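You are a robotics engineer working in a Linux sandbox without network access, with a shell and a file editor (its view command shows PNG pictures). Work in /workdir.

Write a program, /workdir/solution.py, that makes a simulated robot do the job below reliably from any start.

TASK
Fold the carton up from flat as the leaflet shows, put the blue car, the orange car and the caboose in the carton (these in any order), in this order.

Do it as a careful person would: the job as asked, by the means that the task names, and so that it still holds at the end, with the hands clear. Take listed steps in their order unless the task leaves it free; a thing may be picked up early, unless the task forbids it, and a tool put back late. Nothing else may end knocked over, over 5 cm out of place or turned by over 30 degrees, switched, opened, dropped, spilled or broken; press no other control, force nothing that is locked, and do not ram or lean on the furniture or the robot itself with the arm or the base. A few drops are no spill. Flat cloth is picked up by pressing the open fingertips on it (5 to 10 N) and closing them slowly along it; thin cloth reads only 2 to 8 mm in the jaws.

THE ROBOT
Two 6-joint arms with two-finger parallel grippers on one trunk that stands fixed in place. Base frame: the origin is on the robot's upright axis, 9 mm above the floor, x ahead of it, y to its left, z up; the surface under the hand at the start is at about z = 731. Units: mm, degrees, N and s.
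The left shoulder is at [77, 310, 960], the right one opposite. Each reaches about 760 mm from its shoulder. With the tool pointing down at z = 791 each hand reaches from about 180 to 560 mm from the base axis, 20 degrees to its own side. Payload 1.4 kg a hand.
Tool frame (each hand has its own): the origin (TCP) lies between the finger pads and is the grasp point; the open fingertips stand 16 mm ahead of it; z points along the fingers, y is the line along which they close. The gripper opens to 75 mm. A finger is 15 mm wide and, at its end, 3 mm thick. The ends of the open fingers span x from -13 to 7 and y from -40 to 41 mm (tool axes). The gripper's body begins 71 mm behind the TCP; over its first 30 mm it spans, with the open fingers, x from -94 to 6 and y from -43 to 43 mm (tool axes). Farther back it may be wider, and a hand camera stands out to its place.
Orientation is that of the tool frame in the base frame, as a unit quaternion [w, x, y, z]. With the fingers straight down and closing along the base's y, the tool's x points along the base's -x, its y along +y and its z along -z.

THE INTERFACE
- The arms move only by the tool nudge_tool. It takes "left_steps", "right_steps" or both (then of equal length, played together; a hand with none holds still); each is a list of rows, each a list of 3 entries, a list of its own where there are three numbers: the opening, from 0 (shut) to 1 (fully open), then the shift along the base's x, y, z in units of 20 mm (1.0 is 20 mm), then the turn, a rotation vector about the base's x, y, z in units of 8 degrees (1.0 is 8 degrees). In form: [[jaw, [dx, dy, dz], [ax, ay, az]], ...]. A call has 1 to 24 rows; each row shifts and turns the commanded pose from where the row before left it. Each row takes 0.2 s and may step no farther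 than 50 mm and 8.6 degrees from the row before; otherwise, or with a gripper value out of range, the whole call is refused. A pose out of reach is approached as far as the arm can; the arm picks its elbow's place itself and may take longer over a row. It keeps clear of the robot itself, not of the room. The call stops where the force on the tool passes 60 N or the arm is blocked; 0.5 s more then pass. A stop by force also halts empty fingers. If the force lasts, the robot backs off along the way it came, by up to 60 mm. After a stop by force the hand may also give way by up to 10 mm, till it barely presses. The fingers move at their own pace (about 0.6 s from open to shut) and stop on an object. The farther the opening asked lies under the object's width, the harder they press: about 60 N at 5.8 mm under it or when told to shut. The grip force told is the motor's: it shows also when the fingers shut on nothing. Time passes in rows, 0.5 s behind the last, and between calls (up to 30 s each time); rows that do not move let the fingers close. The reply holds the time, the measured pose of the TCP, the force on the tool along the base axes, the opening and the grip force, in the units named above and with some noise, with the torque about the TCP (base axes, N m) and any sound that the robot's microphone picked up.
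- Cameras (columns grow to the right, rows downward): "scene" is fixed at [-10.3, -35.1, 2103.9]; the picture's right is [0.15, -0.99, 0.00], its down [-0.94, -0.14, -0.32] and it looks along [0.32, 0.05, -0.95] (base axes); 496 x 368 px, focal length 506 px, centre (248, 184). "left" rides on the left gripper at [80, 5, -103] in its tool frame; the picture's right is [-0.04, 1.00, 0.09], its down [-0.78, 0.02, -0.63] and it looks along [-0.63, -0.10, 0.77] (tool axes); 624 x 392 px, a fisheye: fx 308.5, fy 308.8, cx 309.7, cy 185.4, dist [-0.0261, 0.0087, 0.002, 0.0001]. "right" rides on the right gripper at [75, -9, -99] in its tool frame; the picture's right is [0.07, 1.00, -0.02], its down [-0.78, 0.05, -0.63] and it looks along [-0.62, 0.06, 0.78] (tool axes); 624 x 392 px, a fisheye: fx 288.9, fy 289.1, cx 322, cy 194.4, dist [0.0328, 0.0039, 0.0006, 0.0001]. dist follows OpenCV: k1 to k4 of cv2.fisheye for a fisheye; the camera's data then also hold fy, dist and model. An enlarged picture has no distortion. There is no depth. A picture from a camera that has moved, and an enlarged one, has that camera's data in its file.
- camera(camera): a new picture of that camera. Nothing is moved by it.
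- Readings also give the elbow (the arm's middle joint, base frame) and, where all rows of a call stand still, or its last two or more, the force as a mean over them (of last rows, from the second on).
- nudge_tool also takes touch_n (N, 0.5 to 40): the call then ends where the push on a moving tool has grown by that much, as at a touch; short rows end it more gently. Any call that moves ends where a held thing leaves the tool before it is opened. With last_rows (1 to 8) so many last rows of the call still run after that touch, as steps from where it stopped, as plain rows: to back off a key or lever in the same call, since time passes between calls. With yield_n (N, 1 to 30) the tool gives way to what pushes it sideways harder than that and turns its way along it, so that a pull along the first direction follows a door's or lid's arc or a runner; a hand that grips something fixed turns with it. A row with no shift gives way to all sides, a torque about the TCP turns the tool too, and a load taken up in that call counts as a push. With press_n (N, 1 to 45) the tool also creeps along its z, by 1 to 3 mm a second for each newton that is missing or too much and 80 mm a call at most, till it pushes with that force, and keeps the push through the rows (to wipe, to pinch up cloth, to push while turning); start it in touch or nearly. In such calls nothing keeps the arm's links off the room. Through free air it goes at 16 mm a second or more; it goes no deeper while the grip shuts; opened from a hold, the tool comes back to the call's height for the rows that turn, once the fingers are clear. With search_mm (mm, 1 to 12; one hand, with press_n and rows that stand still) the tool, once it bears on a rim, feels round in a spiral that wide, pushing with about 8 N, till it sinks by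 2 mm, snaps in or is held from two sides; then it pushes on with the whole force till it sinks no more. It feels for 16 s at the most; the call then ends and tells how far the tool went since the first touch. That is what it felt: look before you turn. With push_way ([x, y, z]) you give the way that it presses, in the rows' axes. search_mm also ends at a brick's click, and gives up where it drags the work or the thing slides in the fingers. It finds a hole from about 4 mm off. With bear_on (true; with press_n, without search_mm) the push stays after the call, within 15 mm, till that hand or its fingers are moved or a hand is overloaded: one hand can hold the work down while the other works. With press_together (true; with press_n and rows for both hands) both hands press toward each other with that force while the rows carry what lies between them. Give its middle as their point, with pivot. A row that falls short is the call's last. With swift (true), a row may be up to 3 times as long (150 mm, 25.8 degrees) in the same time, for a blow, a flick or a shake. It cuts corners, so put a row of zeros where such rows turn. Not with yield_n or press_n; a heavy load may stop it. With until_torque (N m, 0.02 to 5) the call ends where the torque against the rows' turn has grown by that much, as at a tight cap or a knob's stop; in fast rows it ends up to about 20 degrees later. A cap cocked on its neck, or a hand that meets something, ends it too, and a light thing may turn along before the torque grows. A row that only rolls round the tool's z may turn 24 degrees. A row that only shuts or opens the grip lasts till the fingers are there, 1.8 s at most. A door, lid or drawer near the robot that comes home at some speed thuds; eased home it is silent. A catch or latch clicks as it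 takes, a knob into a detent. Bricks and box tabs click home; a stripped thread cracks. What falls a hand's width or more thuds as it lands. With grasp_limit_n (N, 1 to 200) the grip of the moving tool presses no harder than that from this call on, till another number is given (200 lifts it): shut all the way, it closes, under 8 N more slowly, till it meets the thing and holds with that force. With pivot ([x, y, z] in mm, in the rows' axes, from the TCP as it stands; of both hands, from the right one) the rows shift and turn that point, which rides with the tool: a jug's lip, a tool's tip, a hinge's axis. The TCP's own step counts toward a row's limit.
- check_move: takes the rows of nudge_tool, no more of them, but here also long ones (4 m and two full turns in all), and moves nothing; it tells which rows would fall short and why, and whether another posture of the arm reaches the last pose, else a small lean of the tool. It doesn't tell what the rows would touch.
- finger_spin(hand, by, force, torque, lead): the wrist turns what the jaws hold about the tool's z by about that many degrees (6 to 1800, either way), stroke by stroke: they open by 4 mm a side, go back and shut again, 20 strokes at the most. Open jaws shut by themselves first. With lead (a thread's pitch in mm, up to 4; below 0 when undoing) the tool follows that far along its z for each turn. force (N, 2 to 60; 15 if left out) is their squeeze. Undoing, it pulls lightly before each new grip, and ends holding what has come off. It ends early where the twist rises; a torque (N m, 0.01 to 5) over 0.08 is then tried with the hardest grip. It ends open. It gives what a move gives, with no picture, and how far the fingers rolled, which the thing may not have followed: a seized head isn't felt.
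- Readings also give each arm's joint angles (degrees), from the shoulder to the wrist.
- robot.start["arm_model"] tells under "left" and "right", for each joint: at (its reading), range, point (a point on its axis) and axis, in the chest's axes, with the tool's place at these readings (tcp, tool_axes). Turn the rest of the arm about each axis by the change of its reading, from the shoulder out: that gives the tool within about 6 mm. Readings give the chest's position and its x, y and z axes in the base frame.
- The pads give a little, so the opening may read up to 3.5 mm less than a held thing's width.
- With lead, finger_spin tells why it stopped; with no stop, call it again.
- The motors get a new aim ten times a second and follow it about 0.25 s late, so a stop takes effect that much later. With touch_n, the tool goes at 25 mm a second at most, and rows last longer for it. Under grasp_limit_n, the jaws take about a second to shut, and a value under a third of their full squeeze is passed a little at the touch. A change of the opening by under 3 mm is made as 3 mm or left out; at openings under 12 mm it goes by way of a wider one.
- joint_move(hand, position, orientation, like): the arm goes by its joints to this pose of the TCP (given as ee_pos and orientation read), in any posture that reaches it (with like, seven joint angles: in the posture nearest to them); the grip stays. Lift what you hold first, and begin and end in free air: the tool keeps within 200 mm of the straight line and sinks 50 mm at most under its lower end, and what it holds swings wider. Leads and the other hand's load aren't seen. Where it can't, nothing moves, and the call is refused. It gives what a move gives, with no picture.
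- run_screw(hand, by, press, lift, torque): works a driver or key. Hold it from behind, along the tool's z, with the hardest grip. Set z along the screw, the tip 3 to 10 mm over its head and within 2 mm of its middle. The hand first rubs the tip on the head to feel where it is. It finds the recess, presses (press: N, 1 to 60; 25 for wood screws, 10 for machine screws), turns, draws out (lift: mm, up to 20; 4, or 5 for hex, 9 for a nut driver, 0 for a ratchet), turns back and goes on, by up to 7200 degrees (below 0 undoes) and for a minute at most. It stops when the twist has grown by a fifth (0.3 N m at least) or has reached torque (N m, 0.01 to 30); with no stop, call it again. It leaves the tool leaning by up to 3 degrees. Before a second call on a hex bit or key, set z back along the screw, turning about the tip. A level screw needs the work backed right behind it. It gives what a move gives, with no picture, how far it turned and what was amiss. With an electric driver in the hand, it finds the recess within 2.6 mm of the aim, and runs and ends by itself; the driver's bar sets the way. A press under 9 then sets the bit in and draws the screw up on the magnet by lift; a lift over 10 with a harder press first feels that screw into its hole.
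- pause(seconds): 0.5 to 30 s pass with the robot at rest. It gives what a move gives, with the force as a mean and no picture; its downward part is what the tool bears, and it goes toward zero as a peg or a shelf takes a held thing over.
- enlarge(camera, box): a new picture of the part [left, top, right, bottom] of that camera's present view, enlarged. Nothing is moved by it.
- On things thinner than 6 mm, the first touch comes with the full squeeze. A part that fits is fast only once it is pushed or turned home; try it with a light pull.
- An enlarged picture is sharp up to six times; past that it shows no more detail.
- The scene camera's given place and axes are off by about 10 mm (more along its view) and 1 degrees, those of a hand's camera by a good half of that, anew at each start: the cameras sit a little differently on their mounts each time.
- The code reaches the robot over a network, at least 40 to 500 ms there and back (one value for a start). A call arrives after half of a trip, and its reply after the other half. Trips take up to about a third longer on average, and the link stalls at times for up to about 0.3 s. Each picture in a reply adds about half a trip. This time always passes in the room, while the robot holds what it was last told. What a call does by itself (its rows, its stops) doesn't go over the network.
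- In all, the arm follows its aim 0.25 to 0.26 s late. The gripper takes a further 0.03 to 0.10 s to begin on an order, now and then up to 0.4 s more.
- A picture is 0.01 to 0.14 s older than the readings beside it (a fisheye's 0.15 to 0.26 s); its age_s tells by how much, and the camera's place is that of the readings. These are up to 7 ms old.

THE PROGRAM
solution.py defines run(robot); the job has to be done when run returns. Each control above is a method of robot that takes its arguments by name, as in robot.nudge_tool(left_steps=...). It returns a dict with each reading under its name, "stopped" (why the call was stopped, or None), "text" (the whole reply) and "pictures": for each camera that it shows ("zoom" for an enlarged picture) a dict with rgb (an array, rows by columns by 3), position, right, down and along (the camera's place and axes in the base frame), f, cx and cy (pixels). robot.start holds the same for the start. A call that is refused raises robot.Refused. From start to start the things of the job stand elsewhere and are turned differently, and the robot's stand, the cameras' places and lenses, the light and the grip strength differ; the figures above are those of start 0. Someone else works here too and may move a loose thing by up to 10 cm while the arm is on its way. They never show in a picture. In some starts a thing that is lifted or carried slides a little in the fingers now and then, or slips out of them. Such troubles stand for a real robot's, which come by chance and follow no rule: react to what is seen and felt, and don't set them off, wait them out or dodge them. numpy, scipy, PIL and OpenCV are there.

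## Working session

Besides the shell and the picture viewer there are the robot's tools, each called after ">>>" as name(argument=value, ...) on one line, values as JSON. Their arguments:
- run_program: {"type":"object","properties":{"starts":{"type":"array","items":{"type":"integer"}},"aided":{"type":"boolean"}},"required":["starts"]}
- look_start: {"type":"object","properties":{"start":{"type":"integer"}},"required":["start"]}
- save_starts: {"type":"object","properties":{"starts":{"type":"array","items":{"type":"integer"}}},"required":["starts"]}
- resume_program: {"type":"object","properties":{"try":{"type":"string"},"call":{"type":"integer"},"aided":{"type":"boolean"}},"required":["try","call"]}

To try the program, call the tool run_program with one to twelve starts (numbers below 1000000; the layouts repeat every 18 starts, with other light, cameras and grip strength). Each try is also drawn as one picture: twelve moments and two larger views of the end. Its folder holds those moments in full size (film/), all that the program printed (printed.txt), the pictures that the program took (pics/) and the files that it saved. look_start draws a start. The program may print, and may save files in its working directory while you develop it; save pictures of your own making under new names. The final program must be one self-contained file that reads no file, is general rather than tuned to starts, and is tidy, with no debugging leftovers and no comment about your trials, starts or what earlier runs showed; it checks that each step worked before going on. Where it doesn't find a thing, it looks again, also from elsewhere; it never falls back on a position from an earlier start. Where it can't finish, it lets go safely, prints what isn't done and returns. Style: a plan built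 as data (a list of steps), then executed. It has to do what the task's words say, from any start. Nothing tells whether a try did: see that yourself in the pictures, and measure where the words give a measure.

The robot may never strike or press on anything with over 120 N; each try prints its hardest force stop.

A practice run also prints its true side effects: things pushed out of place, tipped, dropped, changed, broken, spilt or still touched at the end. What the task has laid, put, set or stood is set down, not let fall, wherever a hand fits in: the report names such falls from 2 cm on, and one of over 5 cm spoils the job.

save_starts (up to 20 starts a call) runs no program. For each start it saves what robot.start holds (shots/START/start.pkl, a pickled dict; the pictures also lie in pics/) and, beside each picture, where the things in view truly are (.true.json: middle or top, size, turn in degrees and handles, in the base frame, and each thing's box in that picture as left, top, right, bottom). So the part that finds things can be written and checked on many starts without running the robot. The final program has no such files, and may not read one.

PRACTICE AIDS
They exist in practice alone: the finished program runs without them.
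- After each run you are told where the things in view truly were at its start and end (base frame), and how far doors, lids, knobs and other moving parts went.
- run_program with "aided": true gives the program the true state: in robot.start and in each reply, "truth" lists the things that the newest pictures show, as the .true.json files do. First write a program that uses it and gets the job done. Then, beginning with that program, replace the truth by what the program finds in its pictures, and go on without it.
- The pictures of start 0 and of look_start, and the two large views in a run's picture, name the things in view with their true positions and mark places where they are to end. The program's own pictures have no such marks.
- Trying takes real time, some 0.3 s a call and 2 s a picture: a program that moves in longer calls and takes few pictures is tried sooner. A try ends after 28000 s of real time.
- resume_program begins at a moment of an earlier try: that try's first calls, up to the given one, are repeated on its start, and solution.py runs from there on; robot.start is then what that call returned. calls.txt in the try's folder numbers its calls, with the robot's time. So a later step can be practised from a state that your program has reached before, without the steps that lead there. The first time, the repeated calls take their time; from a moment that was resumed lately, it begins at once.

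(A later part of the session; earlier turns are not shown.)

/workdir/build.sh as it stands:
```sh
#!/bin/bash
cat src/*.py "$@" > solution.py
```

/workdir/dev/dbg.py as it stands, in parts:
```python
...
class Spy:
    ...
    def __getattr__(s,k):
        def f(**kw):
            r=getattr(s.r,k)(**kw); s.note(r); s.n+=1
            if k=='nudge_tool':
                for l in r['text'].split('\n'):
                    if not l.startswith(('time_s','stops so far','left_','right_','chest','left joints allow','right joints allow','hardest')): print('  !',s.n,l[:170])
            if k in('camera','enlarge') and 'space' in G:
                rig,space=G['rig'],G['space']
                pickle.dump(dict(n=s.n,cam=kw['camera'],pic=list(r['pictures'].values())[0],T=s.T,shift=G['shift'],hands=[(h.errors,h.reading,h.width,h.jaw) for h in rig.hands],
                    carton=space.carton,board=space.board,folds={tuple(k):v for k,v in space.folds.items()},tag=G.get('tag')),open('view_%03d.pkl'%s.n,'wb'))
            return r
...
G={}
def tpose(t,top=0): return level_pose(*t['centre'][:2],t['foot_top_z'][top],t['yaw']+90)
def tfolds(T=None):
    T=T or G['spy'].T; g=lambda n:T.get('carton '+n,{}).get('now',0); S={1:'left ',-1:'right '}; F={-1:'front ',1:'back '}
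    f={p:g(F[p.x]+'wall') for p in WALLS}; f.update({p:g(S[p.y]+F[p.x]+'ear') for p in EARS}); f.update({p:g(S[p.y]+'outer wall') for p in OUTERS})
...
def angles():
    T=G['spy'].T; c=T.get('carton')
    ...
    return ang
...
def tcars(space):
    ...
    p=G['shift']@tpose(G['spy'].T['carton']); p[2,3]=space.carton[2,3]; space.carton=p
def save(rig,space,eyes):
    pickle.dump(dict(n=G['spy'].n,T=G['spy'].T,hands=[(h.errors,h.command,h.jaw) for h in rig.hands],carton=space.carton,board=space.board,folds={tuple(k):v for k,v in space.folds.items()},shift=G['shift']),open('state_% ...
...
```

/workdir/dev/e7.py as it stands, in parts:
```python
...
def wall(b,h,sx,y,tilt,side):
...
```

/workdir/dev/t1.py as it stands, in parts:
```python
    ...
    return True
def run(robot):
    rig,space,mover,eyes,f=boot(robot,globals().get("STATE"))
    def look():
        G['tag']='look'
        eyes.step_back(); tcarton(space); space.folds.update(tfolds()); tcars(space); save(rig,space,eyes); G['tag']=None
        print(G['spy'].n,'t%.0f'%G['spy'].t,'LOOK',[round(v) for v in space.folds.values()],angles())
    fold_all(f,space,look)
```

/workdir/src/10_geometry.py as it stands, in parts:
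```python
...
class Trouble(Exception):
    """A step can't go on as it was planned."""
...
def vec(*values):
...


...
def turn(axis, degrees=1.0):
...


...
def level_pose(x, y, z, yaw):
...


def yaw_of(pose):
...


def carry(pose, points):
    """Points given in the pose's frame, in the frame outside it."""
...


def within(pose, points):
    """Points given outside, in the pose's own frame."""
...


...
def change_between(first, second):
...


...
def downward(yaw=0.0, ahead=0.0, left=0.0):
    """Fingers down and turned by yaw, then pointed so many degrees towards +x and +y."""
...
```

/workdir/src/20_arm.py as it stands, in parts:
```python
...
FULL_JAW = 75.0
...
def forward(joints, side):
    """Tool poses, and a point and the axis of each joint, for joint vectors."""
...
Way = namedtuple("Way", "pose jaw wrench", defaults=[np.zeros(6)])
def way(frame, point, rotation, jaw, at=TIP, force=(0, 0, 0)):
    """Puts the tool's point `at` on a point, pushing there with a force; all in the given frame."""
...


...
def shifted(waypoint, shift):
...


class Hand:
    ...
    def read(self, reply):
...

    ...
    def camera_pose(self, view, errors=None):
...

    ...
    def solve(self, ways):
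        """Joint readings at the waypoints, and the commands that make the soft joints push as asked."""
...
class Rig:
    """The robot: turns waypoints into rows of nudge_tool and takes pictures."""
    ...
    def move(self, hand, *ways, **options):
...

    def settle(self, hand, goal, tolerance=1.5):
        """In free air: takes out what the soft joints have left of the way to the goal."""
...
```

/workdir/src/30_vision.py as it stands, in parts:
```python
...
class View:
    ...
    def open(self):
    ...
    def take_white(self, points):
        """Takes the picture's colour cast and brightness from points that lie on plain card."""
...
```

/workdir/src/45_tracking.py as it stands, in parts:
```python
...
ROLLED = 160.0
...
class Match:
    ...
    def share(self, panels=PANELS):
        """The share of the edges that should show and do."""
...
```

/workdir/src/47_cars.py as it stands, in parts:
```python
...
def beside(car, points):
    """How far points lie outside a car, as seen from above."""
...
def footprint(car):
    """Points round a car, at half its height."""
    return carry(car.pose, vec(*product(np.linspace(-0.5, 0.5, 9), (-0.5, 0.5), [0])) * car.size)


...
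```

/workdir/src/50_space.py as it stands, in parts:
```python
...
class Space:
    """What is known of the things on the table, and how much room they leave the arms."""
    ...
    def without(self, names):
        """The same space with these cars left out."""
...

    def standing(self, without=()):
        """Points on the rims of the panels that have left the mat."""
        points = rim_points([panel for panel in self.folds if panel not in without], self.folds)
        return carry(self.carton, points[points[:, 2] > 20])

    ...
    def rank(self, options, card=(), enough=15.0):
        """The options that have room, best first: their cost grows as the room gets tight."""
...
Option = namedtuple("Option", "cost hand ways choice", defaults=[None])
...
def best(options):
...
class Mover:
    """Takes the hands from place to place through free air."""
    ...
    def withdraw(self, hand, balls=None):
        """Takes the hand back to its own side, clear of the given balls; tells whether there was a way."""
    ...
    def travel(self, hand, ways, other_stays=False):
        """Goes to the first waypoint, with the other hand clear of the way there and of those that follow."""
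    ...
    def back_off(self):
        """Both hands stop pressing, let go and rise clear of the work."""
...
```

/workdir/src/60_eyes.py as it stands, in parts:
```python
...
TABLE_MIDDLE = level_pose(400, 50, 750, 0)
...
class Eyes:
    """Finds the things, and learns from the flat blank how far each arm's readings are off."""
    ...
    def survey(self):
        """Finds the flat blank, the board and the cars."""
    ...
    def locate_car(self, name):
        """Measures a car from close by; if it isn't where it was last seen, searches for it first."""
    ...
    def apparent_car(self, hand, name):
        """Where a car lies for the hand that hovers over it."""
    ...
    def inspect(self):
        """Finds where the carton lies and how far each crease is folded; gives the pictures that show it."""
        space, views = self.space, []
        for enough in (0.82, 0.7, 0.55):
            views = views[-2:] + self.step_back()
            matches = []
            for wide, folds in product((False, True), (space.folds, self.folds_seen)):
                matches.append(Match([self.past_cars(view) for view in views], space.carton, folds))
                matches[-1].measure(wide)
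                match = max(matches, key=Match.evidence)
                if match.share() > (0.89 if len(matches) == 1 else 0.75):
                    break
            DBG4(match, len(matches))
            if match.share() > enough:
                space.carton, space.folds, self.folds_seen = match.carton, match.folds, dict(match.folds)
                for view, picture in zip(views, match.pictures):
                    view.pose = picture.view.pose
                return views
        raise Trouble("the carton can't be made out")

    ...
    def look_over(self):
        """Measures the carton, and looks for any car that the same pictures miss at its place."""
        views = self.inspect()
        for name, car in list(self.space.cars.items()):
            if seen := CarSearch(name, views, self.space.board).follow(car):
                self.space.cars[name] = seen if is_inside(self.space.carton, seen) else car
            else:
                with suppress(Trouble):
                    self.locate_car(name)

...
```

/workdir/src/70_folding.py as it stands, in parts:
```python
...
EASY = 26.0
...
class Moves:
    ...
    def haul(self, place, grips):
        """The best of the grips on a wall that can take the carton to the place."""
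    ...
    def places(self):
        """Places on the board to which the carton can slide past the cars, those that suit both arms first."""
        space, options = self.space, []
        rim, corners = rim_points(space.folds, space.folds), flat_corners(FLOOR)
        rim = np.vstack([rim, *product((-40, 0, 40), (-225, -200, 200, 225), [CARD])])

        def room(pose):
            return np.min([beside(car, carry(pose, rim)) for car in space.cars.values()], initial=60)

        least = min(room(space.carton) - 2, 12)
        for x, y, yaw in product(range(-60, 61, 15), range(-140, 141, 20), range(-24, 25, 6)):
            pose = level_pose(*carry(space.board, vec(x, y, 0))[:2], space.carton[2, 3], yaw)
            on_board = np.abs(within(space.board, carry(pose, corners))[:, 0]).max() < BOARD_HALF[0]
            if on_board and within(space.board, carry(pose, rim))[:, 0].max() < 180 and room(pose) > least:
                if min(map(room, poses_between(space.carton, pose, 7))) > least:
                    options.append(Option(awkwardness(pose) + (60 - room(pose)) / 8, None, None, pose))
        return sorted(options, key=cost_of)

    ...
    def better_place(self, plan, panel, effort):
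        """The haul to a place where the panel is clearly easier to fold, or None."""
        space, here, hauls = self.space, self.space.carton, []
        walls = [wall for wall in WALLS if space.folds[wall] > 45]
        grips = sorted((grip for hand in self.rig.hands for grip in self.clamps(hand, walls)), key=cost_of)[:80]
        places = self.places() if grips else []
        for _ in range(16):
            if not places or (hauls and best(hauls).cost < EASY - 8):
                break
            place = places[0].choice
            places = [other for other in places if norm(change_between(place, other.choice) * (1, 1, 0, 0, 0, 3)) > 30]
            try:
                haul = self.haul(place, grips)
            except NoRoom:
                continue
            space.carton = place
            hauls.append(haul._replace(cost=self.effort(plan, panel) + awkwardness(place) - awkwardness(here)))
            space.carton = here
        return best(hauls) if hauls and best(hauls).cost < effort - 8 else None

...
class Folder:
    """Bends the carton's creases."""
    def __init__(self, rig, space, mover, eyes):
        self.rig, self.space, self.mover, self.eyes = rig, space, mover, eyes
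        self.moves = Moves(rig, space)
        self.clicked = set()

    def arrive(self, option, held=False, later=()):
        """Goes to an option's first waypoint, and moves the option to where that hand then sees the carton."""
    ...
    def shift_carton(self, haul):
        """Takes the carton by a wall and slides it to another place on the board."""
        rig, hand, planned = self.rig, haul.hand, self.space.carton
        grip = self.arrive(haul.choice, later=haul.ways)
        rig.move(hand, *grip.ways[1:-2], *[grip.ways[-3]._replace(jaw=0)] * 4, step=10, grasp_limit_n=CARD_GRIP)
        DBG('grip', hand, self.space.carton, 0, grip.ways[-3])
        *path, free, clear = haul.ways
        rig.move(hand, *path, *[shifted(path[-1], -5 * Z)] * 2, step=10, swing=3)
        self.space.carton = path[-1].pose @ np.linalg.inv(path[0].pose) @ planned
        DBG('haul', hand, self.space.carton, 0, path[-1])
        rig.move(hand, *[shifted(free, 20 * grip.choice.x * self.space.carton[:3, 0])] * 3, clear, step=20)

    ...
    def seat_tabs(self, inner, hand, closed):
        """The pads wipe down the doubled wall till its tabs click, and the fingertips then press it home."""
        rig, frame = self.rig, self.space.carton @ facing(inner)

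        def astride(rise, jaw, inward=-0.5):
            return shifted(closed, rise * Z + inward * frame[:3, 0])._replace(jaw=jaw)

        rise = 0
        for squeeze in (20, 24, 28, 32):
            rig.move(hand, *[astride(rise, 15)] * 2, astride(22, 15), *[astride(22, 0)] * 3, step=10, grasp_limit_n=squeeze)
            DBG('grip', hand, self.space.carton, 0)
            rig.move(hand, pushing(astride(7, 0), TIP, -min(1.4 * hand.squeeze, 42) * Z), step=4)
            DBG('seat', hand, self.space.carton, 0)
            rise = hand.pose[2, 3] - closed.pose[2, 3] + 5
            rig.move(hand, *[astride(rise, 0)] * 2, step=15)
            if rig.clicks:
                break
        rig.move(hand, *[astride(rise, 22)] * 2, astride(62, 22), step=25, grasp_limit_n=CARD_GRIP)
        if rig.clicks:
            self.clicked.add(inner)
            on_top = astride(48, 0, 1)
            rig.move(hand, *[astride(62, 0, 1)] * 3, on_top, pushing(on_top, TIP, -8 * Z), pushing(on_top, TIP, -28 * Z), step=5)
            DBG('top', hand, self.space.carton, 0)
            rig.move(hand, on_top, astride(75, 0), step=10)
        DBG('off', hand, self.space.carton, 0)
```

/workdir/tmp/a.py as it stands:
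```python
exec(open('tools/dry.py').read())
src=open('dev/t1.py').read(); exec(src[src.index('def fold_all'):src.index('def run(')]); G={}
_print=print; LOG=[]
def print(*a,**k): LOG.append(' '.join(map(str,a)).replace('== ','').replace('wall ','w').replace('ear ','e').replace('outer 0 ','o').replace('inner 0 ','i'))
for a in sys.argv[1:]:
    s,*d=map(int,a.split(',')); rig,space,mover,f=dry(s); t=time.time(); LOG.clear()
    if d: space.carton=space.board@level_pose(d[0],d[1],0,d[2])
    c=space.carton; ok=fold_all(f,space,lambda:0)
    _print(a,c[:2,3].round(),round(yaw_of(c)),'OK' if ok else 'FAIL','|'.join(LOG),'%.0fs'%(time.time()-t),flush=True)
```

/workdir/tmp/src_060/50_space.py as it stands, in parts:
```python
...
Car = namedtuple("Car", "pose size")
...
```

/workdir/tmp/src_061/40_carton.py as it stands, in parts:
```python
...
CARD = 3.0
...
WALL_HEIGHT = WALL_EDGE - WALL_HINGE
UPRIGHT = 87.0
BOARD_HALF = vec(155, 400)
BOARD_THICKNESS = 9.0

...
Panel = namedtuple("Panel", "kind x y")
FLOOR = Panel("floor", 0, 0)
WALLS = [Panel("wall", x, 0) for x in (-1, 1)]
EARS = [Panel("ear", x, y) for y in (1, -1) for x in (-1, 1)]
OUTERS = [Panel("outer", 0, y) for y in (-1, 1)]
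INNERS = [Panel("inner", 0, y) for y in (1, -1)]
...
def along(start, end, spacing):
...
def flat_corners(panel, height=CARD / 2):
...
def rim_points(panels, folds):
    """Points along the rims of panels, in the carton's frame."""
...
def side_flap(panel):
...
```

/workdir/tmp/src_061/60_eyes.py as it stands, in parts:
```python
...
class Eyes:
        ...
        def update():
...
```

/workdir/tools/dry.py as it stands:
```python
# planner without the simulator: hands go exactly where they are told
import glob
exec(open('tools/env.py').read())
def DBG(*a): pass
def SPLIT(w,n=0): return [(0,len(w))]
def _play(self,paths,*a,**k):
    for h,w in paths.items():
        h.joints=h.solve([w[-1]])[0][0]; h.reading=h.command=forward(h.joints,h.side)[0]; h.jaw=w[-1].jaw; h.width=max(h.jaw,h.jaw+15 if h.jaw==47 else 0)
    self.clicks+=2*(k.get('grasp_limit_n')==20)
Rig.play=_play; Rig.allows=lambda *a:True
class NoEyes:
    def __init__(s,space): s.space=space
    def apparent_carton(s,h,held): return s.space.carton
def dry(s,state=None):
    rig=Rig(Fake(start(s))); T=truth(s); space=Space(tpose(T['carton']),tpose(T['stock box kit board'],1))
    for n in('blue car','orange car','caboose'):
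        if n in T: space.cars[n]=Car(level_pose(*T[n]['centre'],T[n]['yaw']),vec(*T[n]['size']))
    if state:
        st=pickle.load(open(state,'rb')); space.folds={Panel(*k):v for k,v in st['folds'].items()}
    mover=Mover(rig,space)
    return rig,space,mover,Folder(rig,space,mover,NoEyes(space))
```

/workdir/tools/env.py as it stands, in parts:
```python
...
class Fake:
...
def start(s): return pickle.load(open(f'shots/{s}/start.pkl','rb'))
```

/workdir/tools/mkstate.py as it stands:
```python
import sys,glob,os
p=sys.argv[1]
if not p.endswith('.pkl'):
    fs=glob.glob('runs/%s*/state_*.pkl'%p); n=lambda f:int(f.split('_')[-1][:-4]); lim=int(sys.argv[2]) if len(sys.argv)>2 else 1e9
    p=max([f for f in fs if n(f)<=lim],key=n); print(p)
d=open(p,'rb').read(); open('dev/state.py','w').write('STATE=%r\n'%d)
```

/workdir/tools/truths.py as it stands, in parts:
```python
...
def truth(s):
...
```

```bash
cd /workdir && cat > src/75_packing.py <<'E'
# ---------------------------------------------------------------- packing

CAR_GRIP = 14.0
CARRY_HEIGHT = 88.0
LET_GO = 9.0


def waist(name, car):
    """Where the middle between the fingertips belongs on a car, in its own frame, and its width there."""
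    foot, model = -car.size[2] / 2, MODELS[name]
    if car.roll:
        return vec(0, -np.sign(car.roll) * UNDERFRAME / 2, foot + 11), car.size[1] - UNDERFRAME
    return vec(0, 0, foot + model.eaves * car.size[0] / model.size[0] - 14), car.size[1]


def finger_backs(name, car, height):
    """Points on the outside of both fingers, so high over the car's foot, when they let it go."""
    middle, width = waist(name, car)
    thickness = np.interp(height - car.size[2] / 2 - middle[2], (0, 22, 60), (3, 7, 23))
    return carry(car.pose, middle + np.outer((1, -1), ((width + LET_GO) / 2 + thickness) * Y))


class Packer:
    """Puts the cars into the carton side by side, along its length."""

    def __init__(self, rig, space, mover, eyes, folder):
        self.rig, self.space, self.mover, self.eyes, self.folder = rig, space, mover, eyes, folder
        self.set_down = set()

    def berths(self, name):
        """Places for a car that leave the fingers room: by a wall while more cars are to come, else in the widest gap."""
        space, car, found = self.space, self.space.cars[name], []
        neighbours = [space.cars[other] for other in space.packed() if other != name]
        for side, yaw in product((1, -1), (90, -90)):
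            options = []
            for x in range(0, 56):
                placed = car._replace(pose=space.carton @ level_pose(side * x, 0, CARD + 2 + car.size[2] / 2, yaw))
                outline = footprint(placed._replace(size=car.size + 12))
                high, low = (np.vstack([outline, finger_backs(name, placed, height)]) for height in (WALL_HEIGHT - 4, 44))
                by_wall = INSIDE[0] - np.abs(within(space.carton, high)[:, 0]).max()
                room = min([by_wall] + [beside(other, low).min() for other in neighbours])
                waste = by_wall if len(neighbours) < len(MODELS) - 1 else -room
                options.append(Option(waste + 5 * max(0, -room), None, None, placed.pose))
            found.append(best(options))
        return [berth.choice for berth in found if berth.cost < best(found).cost + 2]

    def grips(self, name):
        """The jaws close across the car's middle; each option also tells how the car then sits in the hand."""
        space, car, options = self.space, self.space.cars[name], []
        middle, width = waist(name, car)
        for hand, yaw, lean, tilt, spare in product(self.rig.hands, (0, 180), range(-30, 31, 10), (0, 10, -10, 20, -20), (30, 20, 12)):
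            square = turn(Y, lean) @ downward(yaw)
            grip = way(car.pose, middle, turn(X, tilt) @ square, min(width + spare, FULL_JAW))
            load = car._replace(pose=np.linalg.inv(way(np.eye(4), middle, square, 0).pose))
            hover = shifted(grip, car.pose[:3, :3] @ turn(X, tilt) @ (62 * Z))
            lifted = shifted(grip, CARRY_HEIGHT * Z)._replace(jaw=0)
            options.append(Option(abs(lean) / 4 + abs(tilt) + (30 - spare) / 2, hand, [hover, grip, lifted], load))
        return space.without([name]).rank(options, space.standing(), enough=10)

    def transfers(self, name):
        """The best grip on a car that also gets it to a berth, and the way down into that berth."""
        space, berths, options = self.space, self.berths(name), []
        for grip, berth in product(self.grips(name), berths):
            low = Way(berth @ np.linalg.inv(grip.choice.pose), 0)
            options.append(Option(grip.cost, grip.hand, [shifted(low, CARRY_HEIGHT * Z), low], grip))
        descent = best(space.without([name, *space.packed()]).rank(options))
        return descent, descent.choice

    def prospects(self, name):
        """How hard a car is to pack. One that has fallen into the carton comes first, then one that needs a wide berth."""
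        if name not in self.space.cars:
            return [Option(0, None, None)]
        descent = self.transfers(name)[0]
        return [descent._replace(cost=descent.cost - 200 * (name in self.space.packed()) - 40 * bool(self.space.cars[name].roll))]

    def holds_car(self, hand, name):
        return bool(hand.load) and abs(hand.width - waist(name, hand.load)[1]) < 14

    def pick_up(self, name, grip, later):
        """Takes the car as the hand sees it from right above; gives the waypoints that would put it back."""
        rig, hand = self.rig, grip.hand
        self.mover.travel(hand, grip.ways + later)
        correction = self.eyes.apparent_car(hand, name).pose @ np.linalg.inv(self.space.cars[name].pose)
        hover, low, lifted = (w._replace(pose=correction @ w.pose) for w in grip.ways)
        rig.settle(hand, hover)
        rig.move(hand, low, low, step=8, touch_n=25)
        DBG('at car', hand, self.space.cars[name].pose, 0, low)
        rig.move(hand, *[low._replace(jaw=0)] * 3, grasp_limit_n=CAR_GRIP)
        DBG('grip', hand, self.space.cars[name].pose, 0, low)
        hand.load = grip.choice
        del self.space.cars[name]
        return lifted, low._replace(jaw=0)

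    def release(self, name, hand):
        """Notes that the hand no longer has the car, which is taken to lie under it."""
        pose, size = hand.pose @ hand.load.pose, hand.load.size
        self.space.cars[name] = hand.load._replace(pose=level_pose(*pose[:2, 3], self.space.carton[2, 3] + CARD + size[2] / 2, yaw_of(pose)))
        hand.load = None

    def put_down(self, name, hand, above, low):
        """Lowers the car till its wheels bear, opens the jaws a little and rises."""
        try:
            if not self.holds_car(hand, name):
                raise Trouble("the %s isn't in the fingers" % name)
            self.rig.move(hand, shifted(low, 12 * Z), step=8)
            DBG('near', hand, self.space.carton, 0, low)
            self.rig.move(hand, *[shifted(low, -4 * Z)] * 2, step=4)
            DBG('low', hand, self.space.carton, 0, low)
        finally:
            self.release(name, hand)
        free = hand.goal._replace(jaw=hand.width + LET_GO)
        self.rig.move(hand, free, free, above._replace(jaw=free.jaw), step=10)
        DBG('up', hand, self.space.carton, 0, above)

    def pack(self, name):
        self.set_down.discard(name)
        self.eyes.locate_car(name)
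        descent, grip = self.transfers(name)
        hand, way_back = grip.hand, self.pick_up(name, grip, descent.ways)
        try:
            if self.holds_car(hand, name):
                self.rig.move(hand, way_back[0], step=12)
            if self.holds_car(hand, name):
                descent = self.folder.arrive(descent)
        except Trouble:
            with suppress(Trouble):
                self.mover.travel(hand, way_back)
            self.put_down(name, hand, *way_back)
            raise
        self.put_down(name, hand, *descent.ways)
        self.set_down.add(name)


E
cat > src/80_job.py <<'E'
# ---------------------------------------------------------------- the job

# A step treats each of its parts in any order. Progress tells how far a part is (1 is done),
# prospects how hard it would be where the carton lies, and act has one go at it.
Step = namedtuple("Step", "text parts progress prospects act")
MOST_GOES, MOST_SETBACKS = 70, 5


class Job:
    """Holds the plan, and works through it with a look at the work after each go."""

    def __init__(self, robot):
        self.rig, self.space = Rig(robot), Space(TABLE_MIDDLE, TABLE_MIDDLE)
        self.mover = Mover(self.rig, self.space)
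        self.eyes = Eyes(self.rig, self.space, self.mover)
        self.folder = folder = Folder(self.rig, self.space, self.mover, self.eyes)
        self.packer = packer = Packer(self.rig, self.space, self.mover, self.eyes, folder)
        self.done, self.setbacks = set(), Counter()
        self.plan = [
            Step("raise the front and the back wall", WALLS, self.wall_up, folder.moves.wall_raisings, folder.raise_wall),
            Step("fold the four ears in", EARS, self.ear_in, folder.moves.ear_sweeps, folder.tuck_ear),
            Step("raise the side walls", OUTERS, self.side_up, folder.moves.side_sweeps, folder.raise_side),
            Step("roll the side walls over till their tabs click", INNERS, self.side_locked, folder.moves.lockings, folder.lock_side),
            Step("put the cars in the carton", list(MODELS), self.car_packed, packer.prospects, packer.pack),
        ]

    def has_rolled_side(self):
        return any(self.space.folds[inner] > ROLLED for inner in INNERS)

    def wall_up(self, wall):
        return self.space.folds[wall] / 50 + self.has_rolled_side()

    def ear_in(self, ear):
        return self.space.folds[ear] / (74 - 4 * self.setbacks[ear]) + self.has_rolled_side()

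    def side_up(self, outer):
        return max(self.space.folds[panel] for panel in side_flap(outer)) / 18

    def side_locked(self, inner):
        seated = inner in self.folder.clicked or self.folder.wipes[inner] > 2
        return (self.space.folds[inner] > ROLLED) * (1 if seated else 0.5)

    def car_packed(self, name):
        gently = name in self.packer.set_down or self.setbacks[name] > 2
        return (name in self.space.packed()) * (1 if gently else 0.05)

    def open_parts(self, step):
        """The parts that aren't done; one that was done has to fall back clearly to be taken up again."""
        for part in step.parts:
            if step.progress(part) >= 1:
                self.done.add(part)
            elif step.progress(part) < 0.75:
                self.done.discard(part)
        return [part for part in step.parts if part not in self.done]

    def have_a_go(self, step, parts):
        """Treats the easiest of the parts, after sliding the carton to a better place if it is hard to get at."""
        moves, self.space.restlessness = self.folder.moves, 0
        efforts = {part: moves.effort(step.prospects, part) for part in parts}
        part = min(parts, key=lambda part: min(efforts[part], 200) + 25 * self.setbacks[part])
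        before, effort = step.progress(part), efforts[part] + 10 * self.setbacks[part]
        DBG5(self, part, efforts)
        try:
            if effort > EASY and (haul := moves.better_place(step.prospects, part, effort)):
                self.folder.shift_carton(haul)
                self.eyes.look_over()
            self.space.restlessness = 12 * self.setbacks[part]
            step.act(part)
        except Trouble as trouble:
            print("While trying to %s: %s" % (step.text, trouble))
            self.mover.back_off()
        self.space.restlessness = 0
        self.eyes.look_over()
        self.setbacks[part] += step.progress(part) < min(1, before + 0.08)

    def execute(self):
        for _ in range(MOST_GOES):
            step = next(filter(self.open_parts, self.plan), None)
            parts = step and [part for part in self.open_parts(step) if self.setbacks[part] < MOST_SETBACKS]
            if not parts:
                return
            self.have_a_go(step, parts)

    def finish(self):
        """Takes the hands away and tells what isn't done."""
        self.mover.back_off()
        for hand in self.rig.hands:
            with suppress(Trouble):
                self.mover.withdraw(hand)
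        for step in filter(self.open_parts, self.plan):
            print("Not done: %s (%d of %d left)" % (step.text, len(self.open_parts(step)), len(step.parts)))


def run(robot):
    job = Job(robot)
    try:
        job.eyes.survey()
        job.execute()
    except Trouble as trouble:
        print("Can't go on: %s" % trouble)
    job.finish()
E
python3 - <<'E'
def sub(f,a,b,n=1):
    s=open(f).read(); assert s.count(a)>=1,(f,a); open(f,'w').write(s.replace(a,b) if n==0 else s.replace(a,b,n))
open('/workdir/tools/sub.py','w').write('''def sub(f,a,b,n=1):
    import glob
    f=glob.glob('/workdir/src/%s*.py'%f)[0] if isinstance(f,int) else f
    s=open(f).read(); assert s.count(a)>=1,(f,a); assert n!=1 or s.count(a)==1,('many',a); open(f,'w').write(s.replace(a,b))
def cut(f,a,b,new):
    import glob
    f=glob.glob('/workdir/src/%s*.py'%f)[0] if isinstance(f,int) else f
    s=open(f).read(); i=s.index(a); j=s.index(b,i+1) if b else len(s); open(f,'w').write(s[:i]+new+s[j:])
''')
sub('src/50_space.py','''    def standing(self''','''    def packed(self):
        """The names of the cars that lie within the carton's walls."""
        return [name for name, car in self.cars.items() if (np.abs(within(self.carton, footprint(car))[:, :2]) < INSIDE + 8).all()]

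    def standing(self''')
sub('src/40_carton.py','UPRIGHT = 87.0\n','UPRIGHT = 87.0\nINSIDE = vec(80, 102.7)\n')
sub('src/60_eyes.py','seen if is_inside(self.space.carton, seen) else car','seen if name in self.space.packed() else car')
sub('src/70_folding.py','self.clicked = set()','self.clicked, self.wipes = set(), Counter()')
sub('src/70_folding.py','''        rise = 0
''','''        rise = 0
        self.wipes[inner] += 1
''')
sub('src/70_folding.py','for car in space.cars.values()], initial=60)','for car in outside.values()], initial=60)')
sub('src/70_folding.py','''        rim, corners = rim_points(space.folds, space.folds), flat_corners(FLOOR)
''','''        rim, corners, outside = rim_points(space.folds, space.folds), flat_corners(FLOOR), space.without(space.packed()).cars
''')
sub('src/50_space.py','''    def standing(self''','''    def move_carton(self, pose):
        """The carton now lies at this pose, and what is in it has gone along."""
        change = pose @ np.linalg.inv(self.carton)
        self.cars.update({name: self.cars[name]._replace(pose=change @ self.cars[name].pose) for name in self.packed()})
        self.carton = pose

    def standing(self''')
sub('src/70_folding.py','space.carton = place\n','space.move_carton(place)\n')
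sub('src/70_folding.py','space.carton = here\n','space.move_carton(here)\n')
sub('src/70_folding.py','self.space.carton = path[-1].pose @ np.linalg.inv(path[0].pose) @ planned','self.space.move_carton(path[-1].pose @ np.linalg.inv(path[0].pose) @ self.space.carton)')
sub('src/70_folding.py','rig, hand, planned = self.rig, haul.hand, self.space.carton','rig, hand = self.rig, haul.hand')
sub('src/60_eyes.py','''                space.carton, space.folds, self.folds_seen = match.carton, match.folds, dict(match.folds)
''','''                space.move_carton(match.carton)
                space.folds, self.folds_seen = match.folds, dict(match.folds)
''')
sub('src/75_packing.py',"self.mover.travel(hand, way_back)","self.mover.travel(hand, way_back)")
sub('src/75_packing.py',"return lifted, low._replace(jaw=0)","return [lifted, low._replace(jaw=0)]")
# dev hooks
s=open('dev/dbg.py').read()
a=s.index('def save(')
s=s[:a]+'''def save(job):
    rig,space=job.rig,job.space
    pickle.dump(dict(n=G['spy'].n,T=G['spy'].T,hands=[(h.errors,h.command,h.jaw) for h in rig.hands],casts=[h.cast for h in rig.hands],cars={k:tuple(v) for k,v in space.cars.items()},
      clicked=[tuple(p) for p in job.folder.clicked],set_down=job.packer.set_down,carton=space.carton,board=space.board,folds={tuple(k):v for k,v in space.folds.items()},shift=G['shift']),open('state_%d.pkl'%G['spy'].n,'wb'))
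def carerr(n,c,rel=None):
    t=G['spy'].T.get(n)
    if not t or 'shift' not in G: return n[:2]+'?'
    tp=G['shift']@level_pose(*t['centre'],t['yaw'])
    if rel is not None: tp=rel@tp
    return '%s[%s y%d r%d L%+d]'%(n[:2],I(within(tp,c.pose[:3,3])),(yaw_of(c.pose)-yaw_of(tp)+90)%180-90,c.roll,c.size[0]-t['size'][0])
def boot(robot,state=None):
    G['spy']=spy=Spy(robot); job=Job(spy); rig,space,eyes=job.rig,job.space,job.eyes; G['t0']=time.time(); G['job']=job
    lo,lc,fc=eyes.look_over,eyes.locate_car,eyes.find_cars
    def look():
        G['tag']='look'; lo(); G['tag']=None; save(job); tf=tfolds(); t=ttrue(); angles()
        print(spy.n,'t%.0f r%.0f c%.0f'%(spy.t,time.time()-G['t0'],time.process_time()),'LOOK',I(tf.values()),'err',I([space.folds[k]-tf[k] for k in tf]),'|',I(change_between(t,space.carton)[[0,1,5]]),
          *['%s(%s t%d)%s'%(n[:2],I(within(tpose(spy.T['carton']),vec(*spy.T[n]['centre']))),spy.T[n]['tilt'],carerr(n,space.cars[n],space.carton@np.linalg.inv(t))[2:]) for n in space.packed()])
    def locate(n):
        tag=G.get('tag'); G['tag']='car'; lc(n); G['tag']=tag; print(spy.n,'located',carerr(n,space.cars[n]))
    def find(ns):
        if 'shift' not in G:
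            d=change_between(tpose(spy.T['carton']),space.carton); G['shift']=space.carton@np.linalg.inv(tpose(spy.T['carton'])); G['rig'],G['space']=rig,space
            print('carton',d,'board',change_between(tpose(spy.T['stock box kit board'],1),space.board)-d)
        tag=G.get('tag'); G['tag']='cars'; fc(ns); G['tag']=tag; print(spy.n,'found',*[carerr(n,c) for n,c in space.cars.items()])
    eyes.look_over,eyes.locate_car,eyes.find_cars=look,locate,find
    if state:
        s=pickle.loads(state); spy.T={**s['T'],**spy.T}; spy.n+=s['n']; space.carton,space.board,G['shift']=s['carton'],s['board'],s['shift']; space.folds={Panel(*k):v for k,v in s['folds'].items()}
        eyes.folds_seen=dict(space.folds); G['rig'],G['space']=rig,space
        for h,v in zip(rig.hands,s['hands']): h.errors,h.command,h.jaw=v; h.goal=h.here
        if 'casts' in s:
            for h,c in zip(rig.hands,s['casts']): h.cast=c
            space.cars={k:Car(*v) for k,v in s['cars'].items()}; job.folder.clicked={Panel(*p) for p in s['clicked']}; job.packer.set_down=s['set_down']
        else:
            tcars(space); job.folder.clicked={p for p in INNERS if space.folds[p]>ROLLED}
            for h in rig.hands:
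                v=eyes.lenses[h]; v.pose=h.camera_pose(v); v.take_white(carry(space.carton,vec(*product(range(-50,51,10),range(-70,71,10),[CARD])))); h.cast=v.cast
    else:
        eyes.survey(); save(job)
    return job
def I(v): return ' '.join('%d'%round(x) for x in v)
def ttrue():
    p=G['shift']@tpose(G['spy'].T['carton']); p[2,3]=G['space'].carton[2,3]; return p
def DBG2(m,hand):
    tip=hand.pose[:3,3]; print(G['spy'].n,'hover %s sh%.2f'%(hand.name[0],m.share()),within(m.carton,tip+m.slips[0][:3])-within(G['space'].carton,tip),m.slips[0][3:])
def DBG3(cs,score,due,new,old):
    n=[k for k,m in MODELS.items() if m is cs.model][0]
    if G.get('tag')!='look' or score<.35*due: print(G['spy'].n,'follow',carerr(n,new),'%.2f of %.0f'%(score/due,due),I(within(old.pose,new.pose[:3,3])))
def DBG4(m,k):
    if k>1 or m.share()<.85: print(G['spy'].n,'match %d sh%.2f'%(k,m.share()))
def DBG5(job,part,efforts):
    print('==',part if isinstance(part,str) else ' '.join(map(str,part)),'%.0f'%efforts[part],'sb%d'%job.setbacks[part])
    G['split']=G.get('splits',{}).get(getattr(part,'kind',0),99)
'''
s=s.replace("hands=[(h.errors,h.reading,h.width,h.jaw) for h in rig.hands],","hands=[(h.errors,h.reading,h.width,h.jaw) for h in rig.hands],casts=[h.cast for h in rig.hands],cars={k:tuple(v) for k,v in space.cars.items()},loads=[h.load and tuple(h.load) for h in rig.hands],")
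open('dev/dbg.py','w').write(s)
open('dev/t1.py','w').write('''def run(robot):
    job=boot(robot,globals().get("STATE"))
    try:
        if "STATE" in globals(): job.eyes.look_over()
        job.execute()
    except Trouble as e: print("CAN'T",e)
    job.finish(); print('END',G['spy'].n,G['spy'].t)
''')
open('tools/dry.py','w').write('''# planner without the simulator: hands go exactly where they are told
import glob
exec(open('tools/env.py').read())
def DBG(*a): pass
def SPLIT(w,n=0): return [(0,len(w))]
LOG=[]
def DBG5(job,part,efforts): LOG.append((part[:2] if isinstance(part,str) else part.kind[0]+''.join('-0+'[k+1] for k in part[1:]))+' %.0f'%efforts[part])
def _play(self,paths,*a,**k):
    for h,w in paths.items():
        h.joints=h.solve([w[-1]])[0][0]; h.reading=h.command=forward(h.joints,h.side)[0]; h.jaw=w[-1].jaw; h.goal=w[-1]
        h.width=36 if k.get('grasp_limit_n')==CAR_GRIP or h.load else max(h.jaw,h.jaw+15 if h.jaw==47 else 0)
    self.clicks+=2*(k.get('grasp_limit_n')==20)
Rig.play=_play; Rig.allows=lambda *a:True
Eyes.apparent_carton=lambda s,h,held:s.space.carton
Eyes.apparent_car=lambda s,h,n:s.space.cars[n]
Eyes.locate_car=Eyes.look_over=lambda *a:None
_sc=Folder.shift_carton
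def sc(s,h): _sc(s,h); c=s.space.carton; LOG.append('MOVED %d %d %d'%(*c[:2,3],yaw_of(c)))
Folder.shift_carton=sc
def dry(s,state=None):
    job=Job(Fake(start(s))); T=truth(s); space=job.space; space.carton,space.board=tpose(T['carton']),tpose(T['stock box kit board'],1)
    for n in MODELS:
        if n in T: space.cars[n]=Car(level_pose(*T[n]['centre'],T[n]['yaw']),vec(*T[n]['size']),90*(T[n]['tilt']>45))
    if state:
        st=pickle.load(open(state,'rb')); space.folds={Panel(*k):v for k,v in st['folds'].items()}
    return job
''')
open('tmp/a.py','w').write('''exec(open('tools/dry.py').read())
_print=print
def print(*a,**k): LOG.append(' '.join(map(str,a))[-40:])
box='box' in sys.argv
for a in [a for a in sys.argv[1:] if a!='box']:
    s,*d=map(int,a.split(',')); job=dry(s,'runs/058_start8/state_438.pkl' if box else None); space=job.space; t=time.time(); LOG.clear()
    if box: job.folder.clicked=set(INNERS)
    if d: space.carton=space.board@level_pose(d[0],d[1],0,d[2])
    c=space.carton; job.execute(); job.finish()
    _print(a,c[:2,3].round(),round(yaw_of(c)),len(space.cars),'|'.join(LOG),[round(within(space.carton,c.pose[:3,3])[0]) for c in space.cars.values()],'%.0fs'%(time.time()-t),flush=True)
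''')
E
cat tools/truths.py; export OMP_NUM_THREADS=1; (python3 tmp/a.py box 0 1 2 3 4 5 6 7 8 > tmp/o1 2>&1 &  python3 tmp/a.py box 9 10 11 12 13 14 15 16 17 > tmp/o2 2>&1; wait); cat tmp/o1 tmp/o2 | cut -c1-300
```

```text
import json,glob,pickle,numpy as np
A=np.array
def truth(s):
    T={}
    for k in (s%18+18,s%18,s):
        for f in glob.glob(f'shots/{k}/pics/*.true.json'):
            for t in json.load(open(f))['things']: T[t['name']]=t
    return T
if __name__=='__main__':
  for s in range(18):
    T=truth(s); b=T['stock box kit board']; a=np.radians(b['yaw']+90); F=A([[np.cos(a),-np.sin(a)],[np.sin(a),np.cos(a)]])
    print(s,*[(n.split()[-1][:4],*(F.T@(A(T[n]['centre'][:2])-b['centre'][:2])).round().astype(int).tolist(),int((T[n]['yaw']-b['yaw']+90)%180-90)) for n in('stock box leaflet','blue car','orange car','caboose') if n in T],T['caboose']['size'],T.get('stock box leaflet',{}).get('size'))
0 [407.  32.] -3 3 or 0|ca 0|bl 4 [-48, -45, 25] 1s
1 [413. 116.] 13 3 ca 0|bl 5|or 5 [45, -48, -45] 1s
2 [350. 186.] 19 3 ca 0|bl 6|or 8 [45, 48, -25] 1s
3 [477. 129.] 25 3 ca 0|bl inf|MOVED 428 115 0|or -28 [-45, -48, 18] 3s
4 [268. 178.] 31 3 bl 0|ca 0|or 5 [48, 45, -25] 1s
5 [340. 102.] 12 3 bl 0|or 0|ca 0 [-48, -48, 22] 2s
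6 [317.  74.] -3 3 bl 0|or 0|ca 0 [-48, -48, 22] 1s
7 [374. 164.] 5 3 ca 2|bl 8|or 8 [45, -48, -45] 1s
8 [468.  16.] -21 3 ca 0|bl 2|or 5 [-46, -48, 24] 1s
9 [319. 146.] -1 3 ca 0|bl 4|or 7 [46, -48, -45] 2s
10 [409.  99.] -4 3 ca 0|bl 5|or 5 [45, -48, -45] 1s
11 [429. -65.] -25 3 bl 0|or 0|ca inf|MOVED 399 -90 0 [-48, -48, 23] 2s
12 [446.  56.] 21 3 bl 0|or 0|ca 2 [-48, -48, 23] 1s
13 [459. 112.] -8 3 ca 2|bl 8|or 8 [45, -48, -45] 1s
14 [480.  43.] -10 3 ca 0|bl 5|or 8 [-45, -48, 25] 1s
15 [479. -78.] -3 3 bl 0|or 0|ca inf|MOVED 446 -12 0 [-48, -48, 23] 2s
16 [350.  21.] 9 3 bl 0|or 0|ca 0 [-48, -48, 22] 1s
17 [388. 150.] 14 3 ca 0|or 14|bl 5 [45, -48, -45] 1s
```

```bash
cd /workdir && python3 - <<'E'
exec(open('tools/sub.py').read())
sub(47,'''    """Points round a car, at half its height."""
    return carry(car.pose, vec(*product(np.linspace(-0.5, 0.5, 9), (-0.5, 0.5), [0])) * car.size)''','''    """Points that fill a car's outline, at half its height."""
    return carry(car.pose, vec(*product(np.linspace(-0.5, 0.5, 9), np.linspace(-0.5, 0.5, 5), [0])) * car.size)''')
cut(75,'    def prospects','    def holds_car','''    def prospects(self, name):
        """How hard a car is to pack; while the carton is empty and easy to move, how hard the hardest car is."""
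        names = [other for other in self.space.cars if other == name or not self.space.packed() and self.grips(other)]
        return [max((self.transfers(other)[0] for other in names), key=cost_of, default=Option(0, None, None))]

    def urgency(self, name):
        """A car that has fallen into the carton comes first, then one on its side, which needs a berth by a wall."""
        return 2 * (name in self.space.packed()) + (name in self.space.cars and self.space.cars[name].roll != 0)

''')
sub(80,'"text parts progress prospects act")','"text parts progress prospects act urgency", defaults=[lambda part: 0])')
sub(80,'packer.prospects, packer.pack)','packer.prospects, packer.pack, packer.urgency)')
sub(80,'min(efforts[part], 200) + 25 * self.setbacks[part])','min(efforts[part], 90) + 50 * self.setbacks[part] - 95 * step.urgency(part))')
E
export OMP_NUM_THREADS=1; (python3 tmp/a.py box 0 1 2 3 4 5 6 7 8 > tmp/o1 2>&1 &  python3 tmp/a.py box 9 10 11 12 13 14 15 16 17 > tmp/o2 2>&1; wait); cat tmp/o1 tmp/o2 | cut -c1-300
python3 tools/mkstate.py runs/058_start8/state_438.pkl; ./build.sh dev/dbg.py dev/state.py dev/t1.py
```

```text
0 [407.  32.] -3 3 bl 2|ca 2|or 2 [-48, 45, -2] 3s
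1 [413. 116.] 13 3 bl 5|ca 0|or 8 [-48, 45, -2] 3s
2 [350. 186.] 19 3 bl 8|ca 0|or inf|he carton: the hands have no room for it|or inf|he carton: the hands have no room for it|or inf|he carton: the hands have no room for it|or inf|he carton: the hands have no room for it|or inf|he carton: the hands have no room for it|put the cars in the carton (1 o
3 [477. 129.] 25 3 or inf|MOVED 428 115 0|ca 0|bl 8 [-51, 45, -3] 3s
4 [268. 178.] 31 3 bl 12|ca 0|or 8 [48, -45, 2] 3s
5 [340. 102.] 12 3 bl 0|ca 0|or 2 [-48, 45, -1] 3s
6 [317.  74.] -3 3 bl 0|ca 0|or 2 [-48, 45, 0] 3s
7 [374. 164.] 5 3 bl 8|ca 2|or 8 [-48, 45, -1] 3s
8 [468.  16.] -21 3 bl 2|or 8|ca 0 [-48, 48, 0] 3s
9 [319. 146.] -1 3 bl 5|ca 0|or 20 [-48, 46, 0] 3s
10 [409.  99.] -4 3 bl 5|ca 0|or 5 [-48, 45, -2] 3s
11 [429. -65.] -25 3 bl 2|or 2|ca 8 [-48, 48, 0] 3s
12 [446.  56.] 21 3 bl 0|ca 2|or 8 [-48, 45, -2] 3s
13 [459. 112.] -8 3 bl 8|ca 2|or 16 [-48, 45, -2] 3s
14 [480.  43.] -10 3 bl 5|ca 5|or 8 [-48, 45, -2] 3s
15 [479. -78.] -3 3 bl 18|or 6|ca inf|he carton: the hands have no room for it|ca inf|he carton: the hands have no room for it|ca inf|he carton: the hands have no room for it|ca inf|he carton: the hands have no room for it|ca inf|he carton: the hands have no room for it|put the cars in the carton (1
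16 [350.  21.] 9 3 bl 0|ca 0|or 0 [-48, 45, -1] 3s
17 [388. 150.] 14 3 bl 15|ca 0|or 16 [-48, 45, -1] 3s
```

```bash
cd /workdir && python3 - <<'E'
exec(open('tools/sub.py').read())
sub(75,'''    def transfers(self, name):
        """The best grip on a car that also gets it to a berth, and the way down into that berth."""
        space, berths, options = self.space, self.berths(name), []
''','''    def transfer(self, name, berths):
        """The best way down into one of the berths, with the grip on the car that allows it."""
        space, options = self.space, []
''')
sub(75,'''        descent = best(space.without([name, *space.packed()]).rank(options))
        return descent, descent.choice
''','''        return best(space.without([name, *space.packed()]).rank(options))
''')
cut(75,'        names = [other for','    def urgency','''        cars, unknown = self.space.cars, Option(0, None, None)
        if self.space.packed():
            return [self.transfer(name, self.berths(name)) if name in cars else unknown]
        each = [self.transfer(other, [self.lane(other, 0, yaw).pose for yaw in (90, -90)]) for other in cars if self.grips(other)]
        return [max(each, key=cost_of, default=unknown)]

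''')
sub(75,'''    def berths(''','''    def lane(self, name, x, yaw):
        """The car as it would stand in the carton, so far behind the middle."""
        car = self.space.cars[name]
        return car._replace(pose=self.space.carton @ level_pose(x, 0, CARD + 2 + car.size[2] / 2, yaw))

    def berths(''')
sub(75,'''                placed = car._replace(pose=space.carton @ level_pose(side * x, 0, CARD + 2 + car.size[2] / 2, yaw))
                outline = footprint(placed._replace(size=car.size + 12))''','''                placed = self.lane(name, side * x, yaw)
                outline = footprint(placed._replace(size=placed.size + 12))''')
sub(75,"space, car, found = self.space, self.space.cars[name], []","space, found = self.space, []")
sub(75,'''        descent, grip = self.transfers(name)
        hand, way_back = grip.hand, self.pick_up(name, grip, descent.ways)''','''        descent = self.transfer(name, self.berths(name))
        hand, way_back = descent.hand, self.pick_up(name, descent.choice, descent.ways)''')
E
export OMP_NUM_THREADS=1; python3 tmp/a.py box 2 3 9 15 | cut -c1-200; ./build.sh dev/dbg.py dev/state.py dev/t1.py
```

```text
2 [350. 186.] 19 3 bl inf|MOVED 375 191 -12|ca 0|or 13 [48, -45, 2] 4s
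3 [477. 129.] 25 3 or inf|MOVED 428 115 0|ca 0|bl 8 [-51, 45, -3] 3s
9 [319. 146.] -1 3 bl 20|ca 0|or 20 [-48, 46, 0] 3s
15 [479. -78.] -3 3 bl inf|MOVED 446 -12 0|or 8|ca 18 [-48, 48, 0] 4s
```

>>> resume_program(try="058_start8", call=438, aided=true)

```text
start 8: the program ran to its end; ended at 2037 s after 659 calls; force stops 0; side effects: none; picture: runs/062_start8/film.png
truly, at the start (base frame, mm): carton middle [468.0, 16.0, 741.0], turned -111.0 degrees; blue car middle [434.0, -283.0, 764.0], turned -21.0 degrees; carton inside top [472.0, 15.0, 743.0], turned -111.0 degrees; orange car middle [401.0, -400.0, 762.0], turned -61.0 degrees; caboose middle [490.0, 347.0, 766.0], turned -65.0 degrees; carton right inner wall middle [392.0, -178.0, 741.0], turned to 0.0 degrees (shut 90.0, open 0.0); carton front wall middle [364.0, 57.0, 741.0], turned to -0.0 degrees (shut 90.0, open 0.0); carton right wall top middle [404.0, -147.0, 741.0], turned to 0.0 degrees (shut 90.0, open 0.0); orange car first wheelset middle [373.0, -348.0, 747.0], turned to -0.0 degrees (shut 0.0, open 360.0); carton left front ear middle [418.0, 191.0, 741.0], turned to 0.0 degrees (shut 90.0, open 0.0); carton right outer wall middle [416.0, -116.0, 741.0], turned to -0.0 degrees (shut 90.0, open 0.0); carton right front ear middle [312.0, -78.0, 741.0], turned to 0.0 degrees (shut 90.0, open 0.0); carton right back ear middle [518.0, -159.0, 741.0], turned to -0.0 degrees (shut 90.0, open 0.0); stock box kit board middle [464.0, 19.0, 735.0], turned -102.0 degrees; carton left outer wall middle [520.0, 148.0, 741.0], turned to -0.0 degrees (shut 90.0, open 0.0); carton left wall top middle [532.0, 179.0, 741.0], turned to 0.0 degrees (shut 90.0, open 0.0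)
truly, at the end (base frame, mm): carton middle [378.0, 72.0, 741.0], turned -98.0 degrees; blue car middle [325.0, 97.0, 760.0], turned 82.0 degrees; carton inside top [382.0, 71.0, 743.0], turned -98.0 degrees; orange car middle [440.0, 84.0, 768.0], turned 83.0 degrees; caboose middle [406.0, 97.0, 769.0], turned -97.0 degrees; carton left wall top middle [393.0, 178.0, 803.0], turned to 80.1 degrees (shut 90.0, open 0.0); carton left front ear middle [349.0, 185.0, 771.0], turned to 89.7 degrees (shut 90.0, open 0.0); carton left outer wall middle [394.0, 182.0, 772.0], turned to 89.6 degrees (shut 90.0, open 0.0); carton left inner wall middle [393.0, 174.0, 774.0], turned to 99.1 degrees (shut 90.0, open 0.0); blue car fourth wheelset middle [315.0, 157.0, 760.0], turned to 189.1 degrees (shut 0.0, open 360.0); blue car third wheelset middle [312.0, 138.0, 760.0], turned to 222.6 degrees (shut 0.0, open 360.0); carton front wall middle [297.0, 83.0, 772.0], turned to 89.0 degrees (shut 90.0, open 0.0); blue car second wheelset middle [301.0, 62.0, 760.0], turned to 289.8 degrees (shut 0.0, open 360.0); carton right wall top middle [362.0, -35.0, 803.0], turned to 81.7 degrees (shut 90.0, open 0.0); carton right outer wall middle [362.0, -38.0, 772.0], turned to 89.6 degrees (shut 90.0, open 0.0); blue car first wheelset middle [298.0, 43.0, 760.0], turned to 288.2 degrees (shut 0.0, open 360.0)
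truly, parts that move: carton right inner wall turns from 90 (shut) to 0 (open) degrees: 0 at the start, 0 to 97.6 on the way, 97.6 at the end; carton front wall turns from 90 (shut) to 0 (open) degrees: -0 at the start, -0 to 91.3 on the way, 89 at the end; carton right wall top turns from 90 (shut) to 0 (open) degrees: 0 at the start, 0 to 81.7 on the way, 81.7 at the end; orange car first wheelset turns from 0 (shut) to 360 (open) degrees: -0 at the start, -216 to -0 on the way, -216 at the end; carton left front ear turns from 90 (shut) to 0 (open) degrees: 0 at the start, 0 to 89.7 on the way, 89.7 at the end; carton right outer wall turns from 90 (shut) to 0 (open) degrees: -0 at the start, -0 to 89.6 on the way, 89.6 at the end; carton right front ear turns from 90 (shut) to 0 (open) degrees: 0 at the start, 0 to 89.7 on the way, 89.7 at the end; carton right back ear turns from 90 (shut) to 0 (open) degrees: -0 at the start, -0 to 89.7 on the way, 89.7 at the end
```

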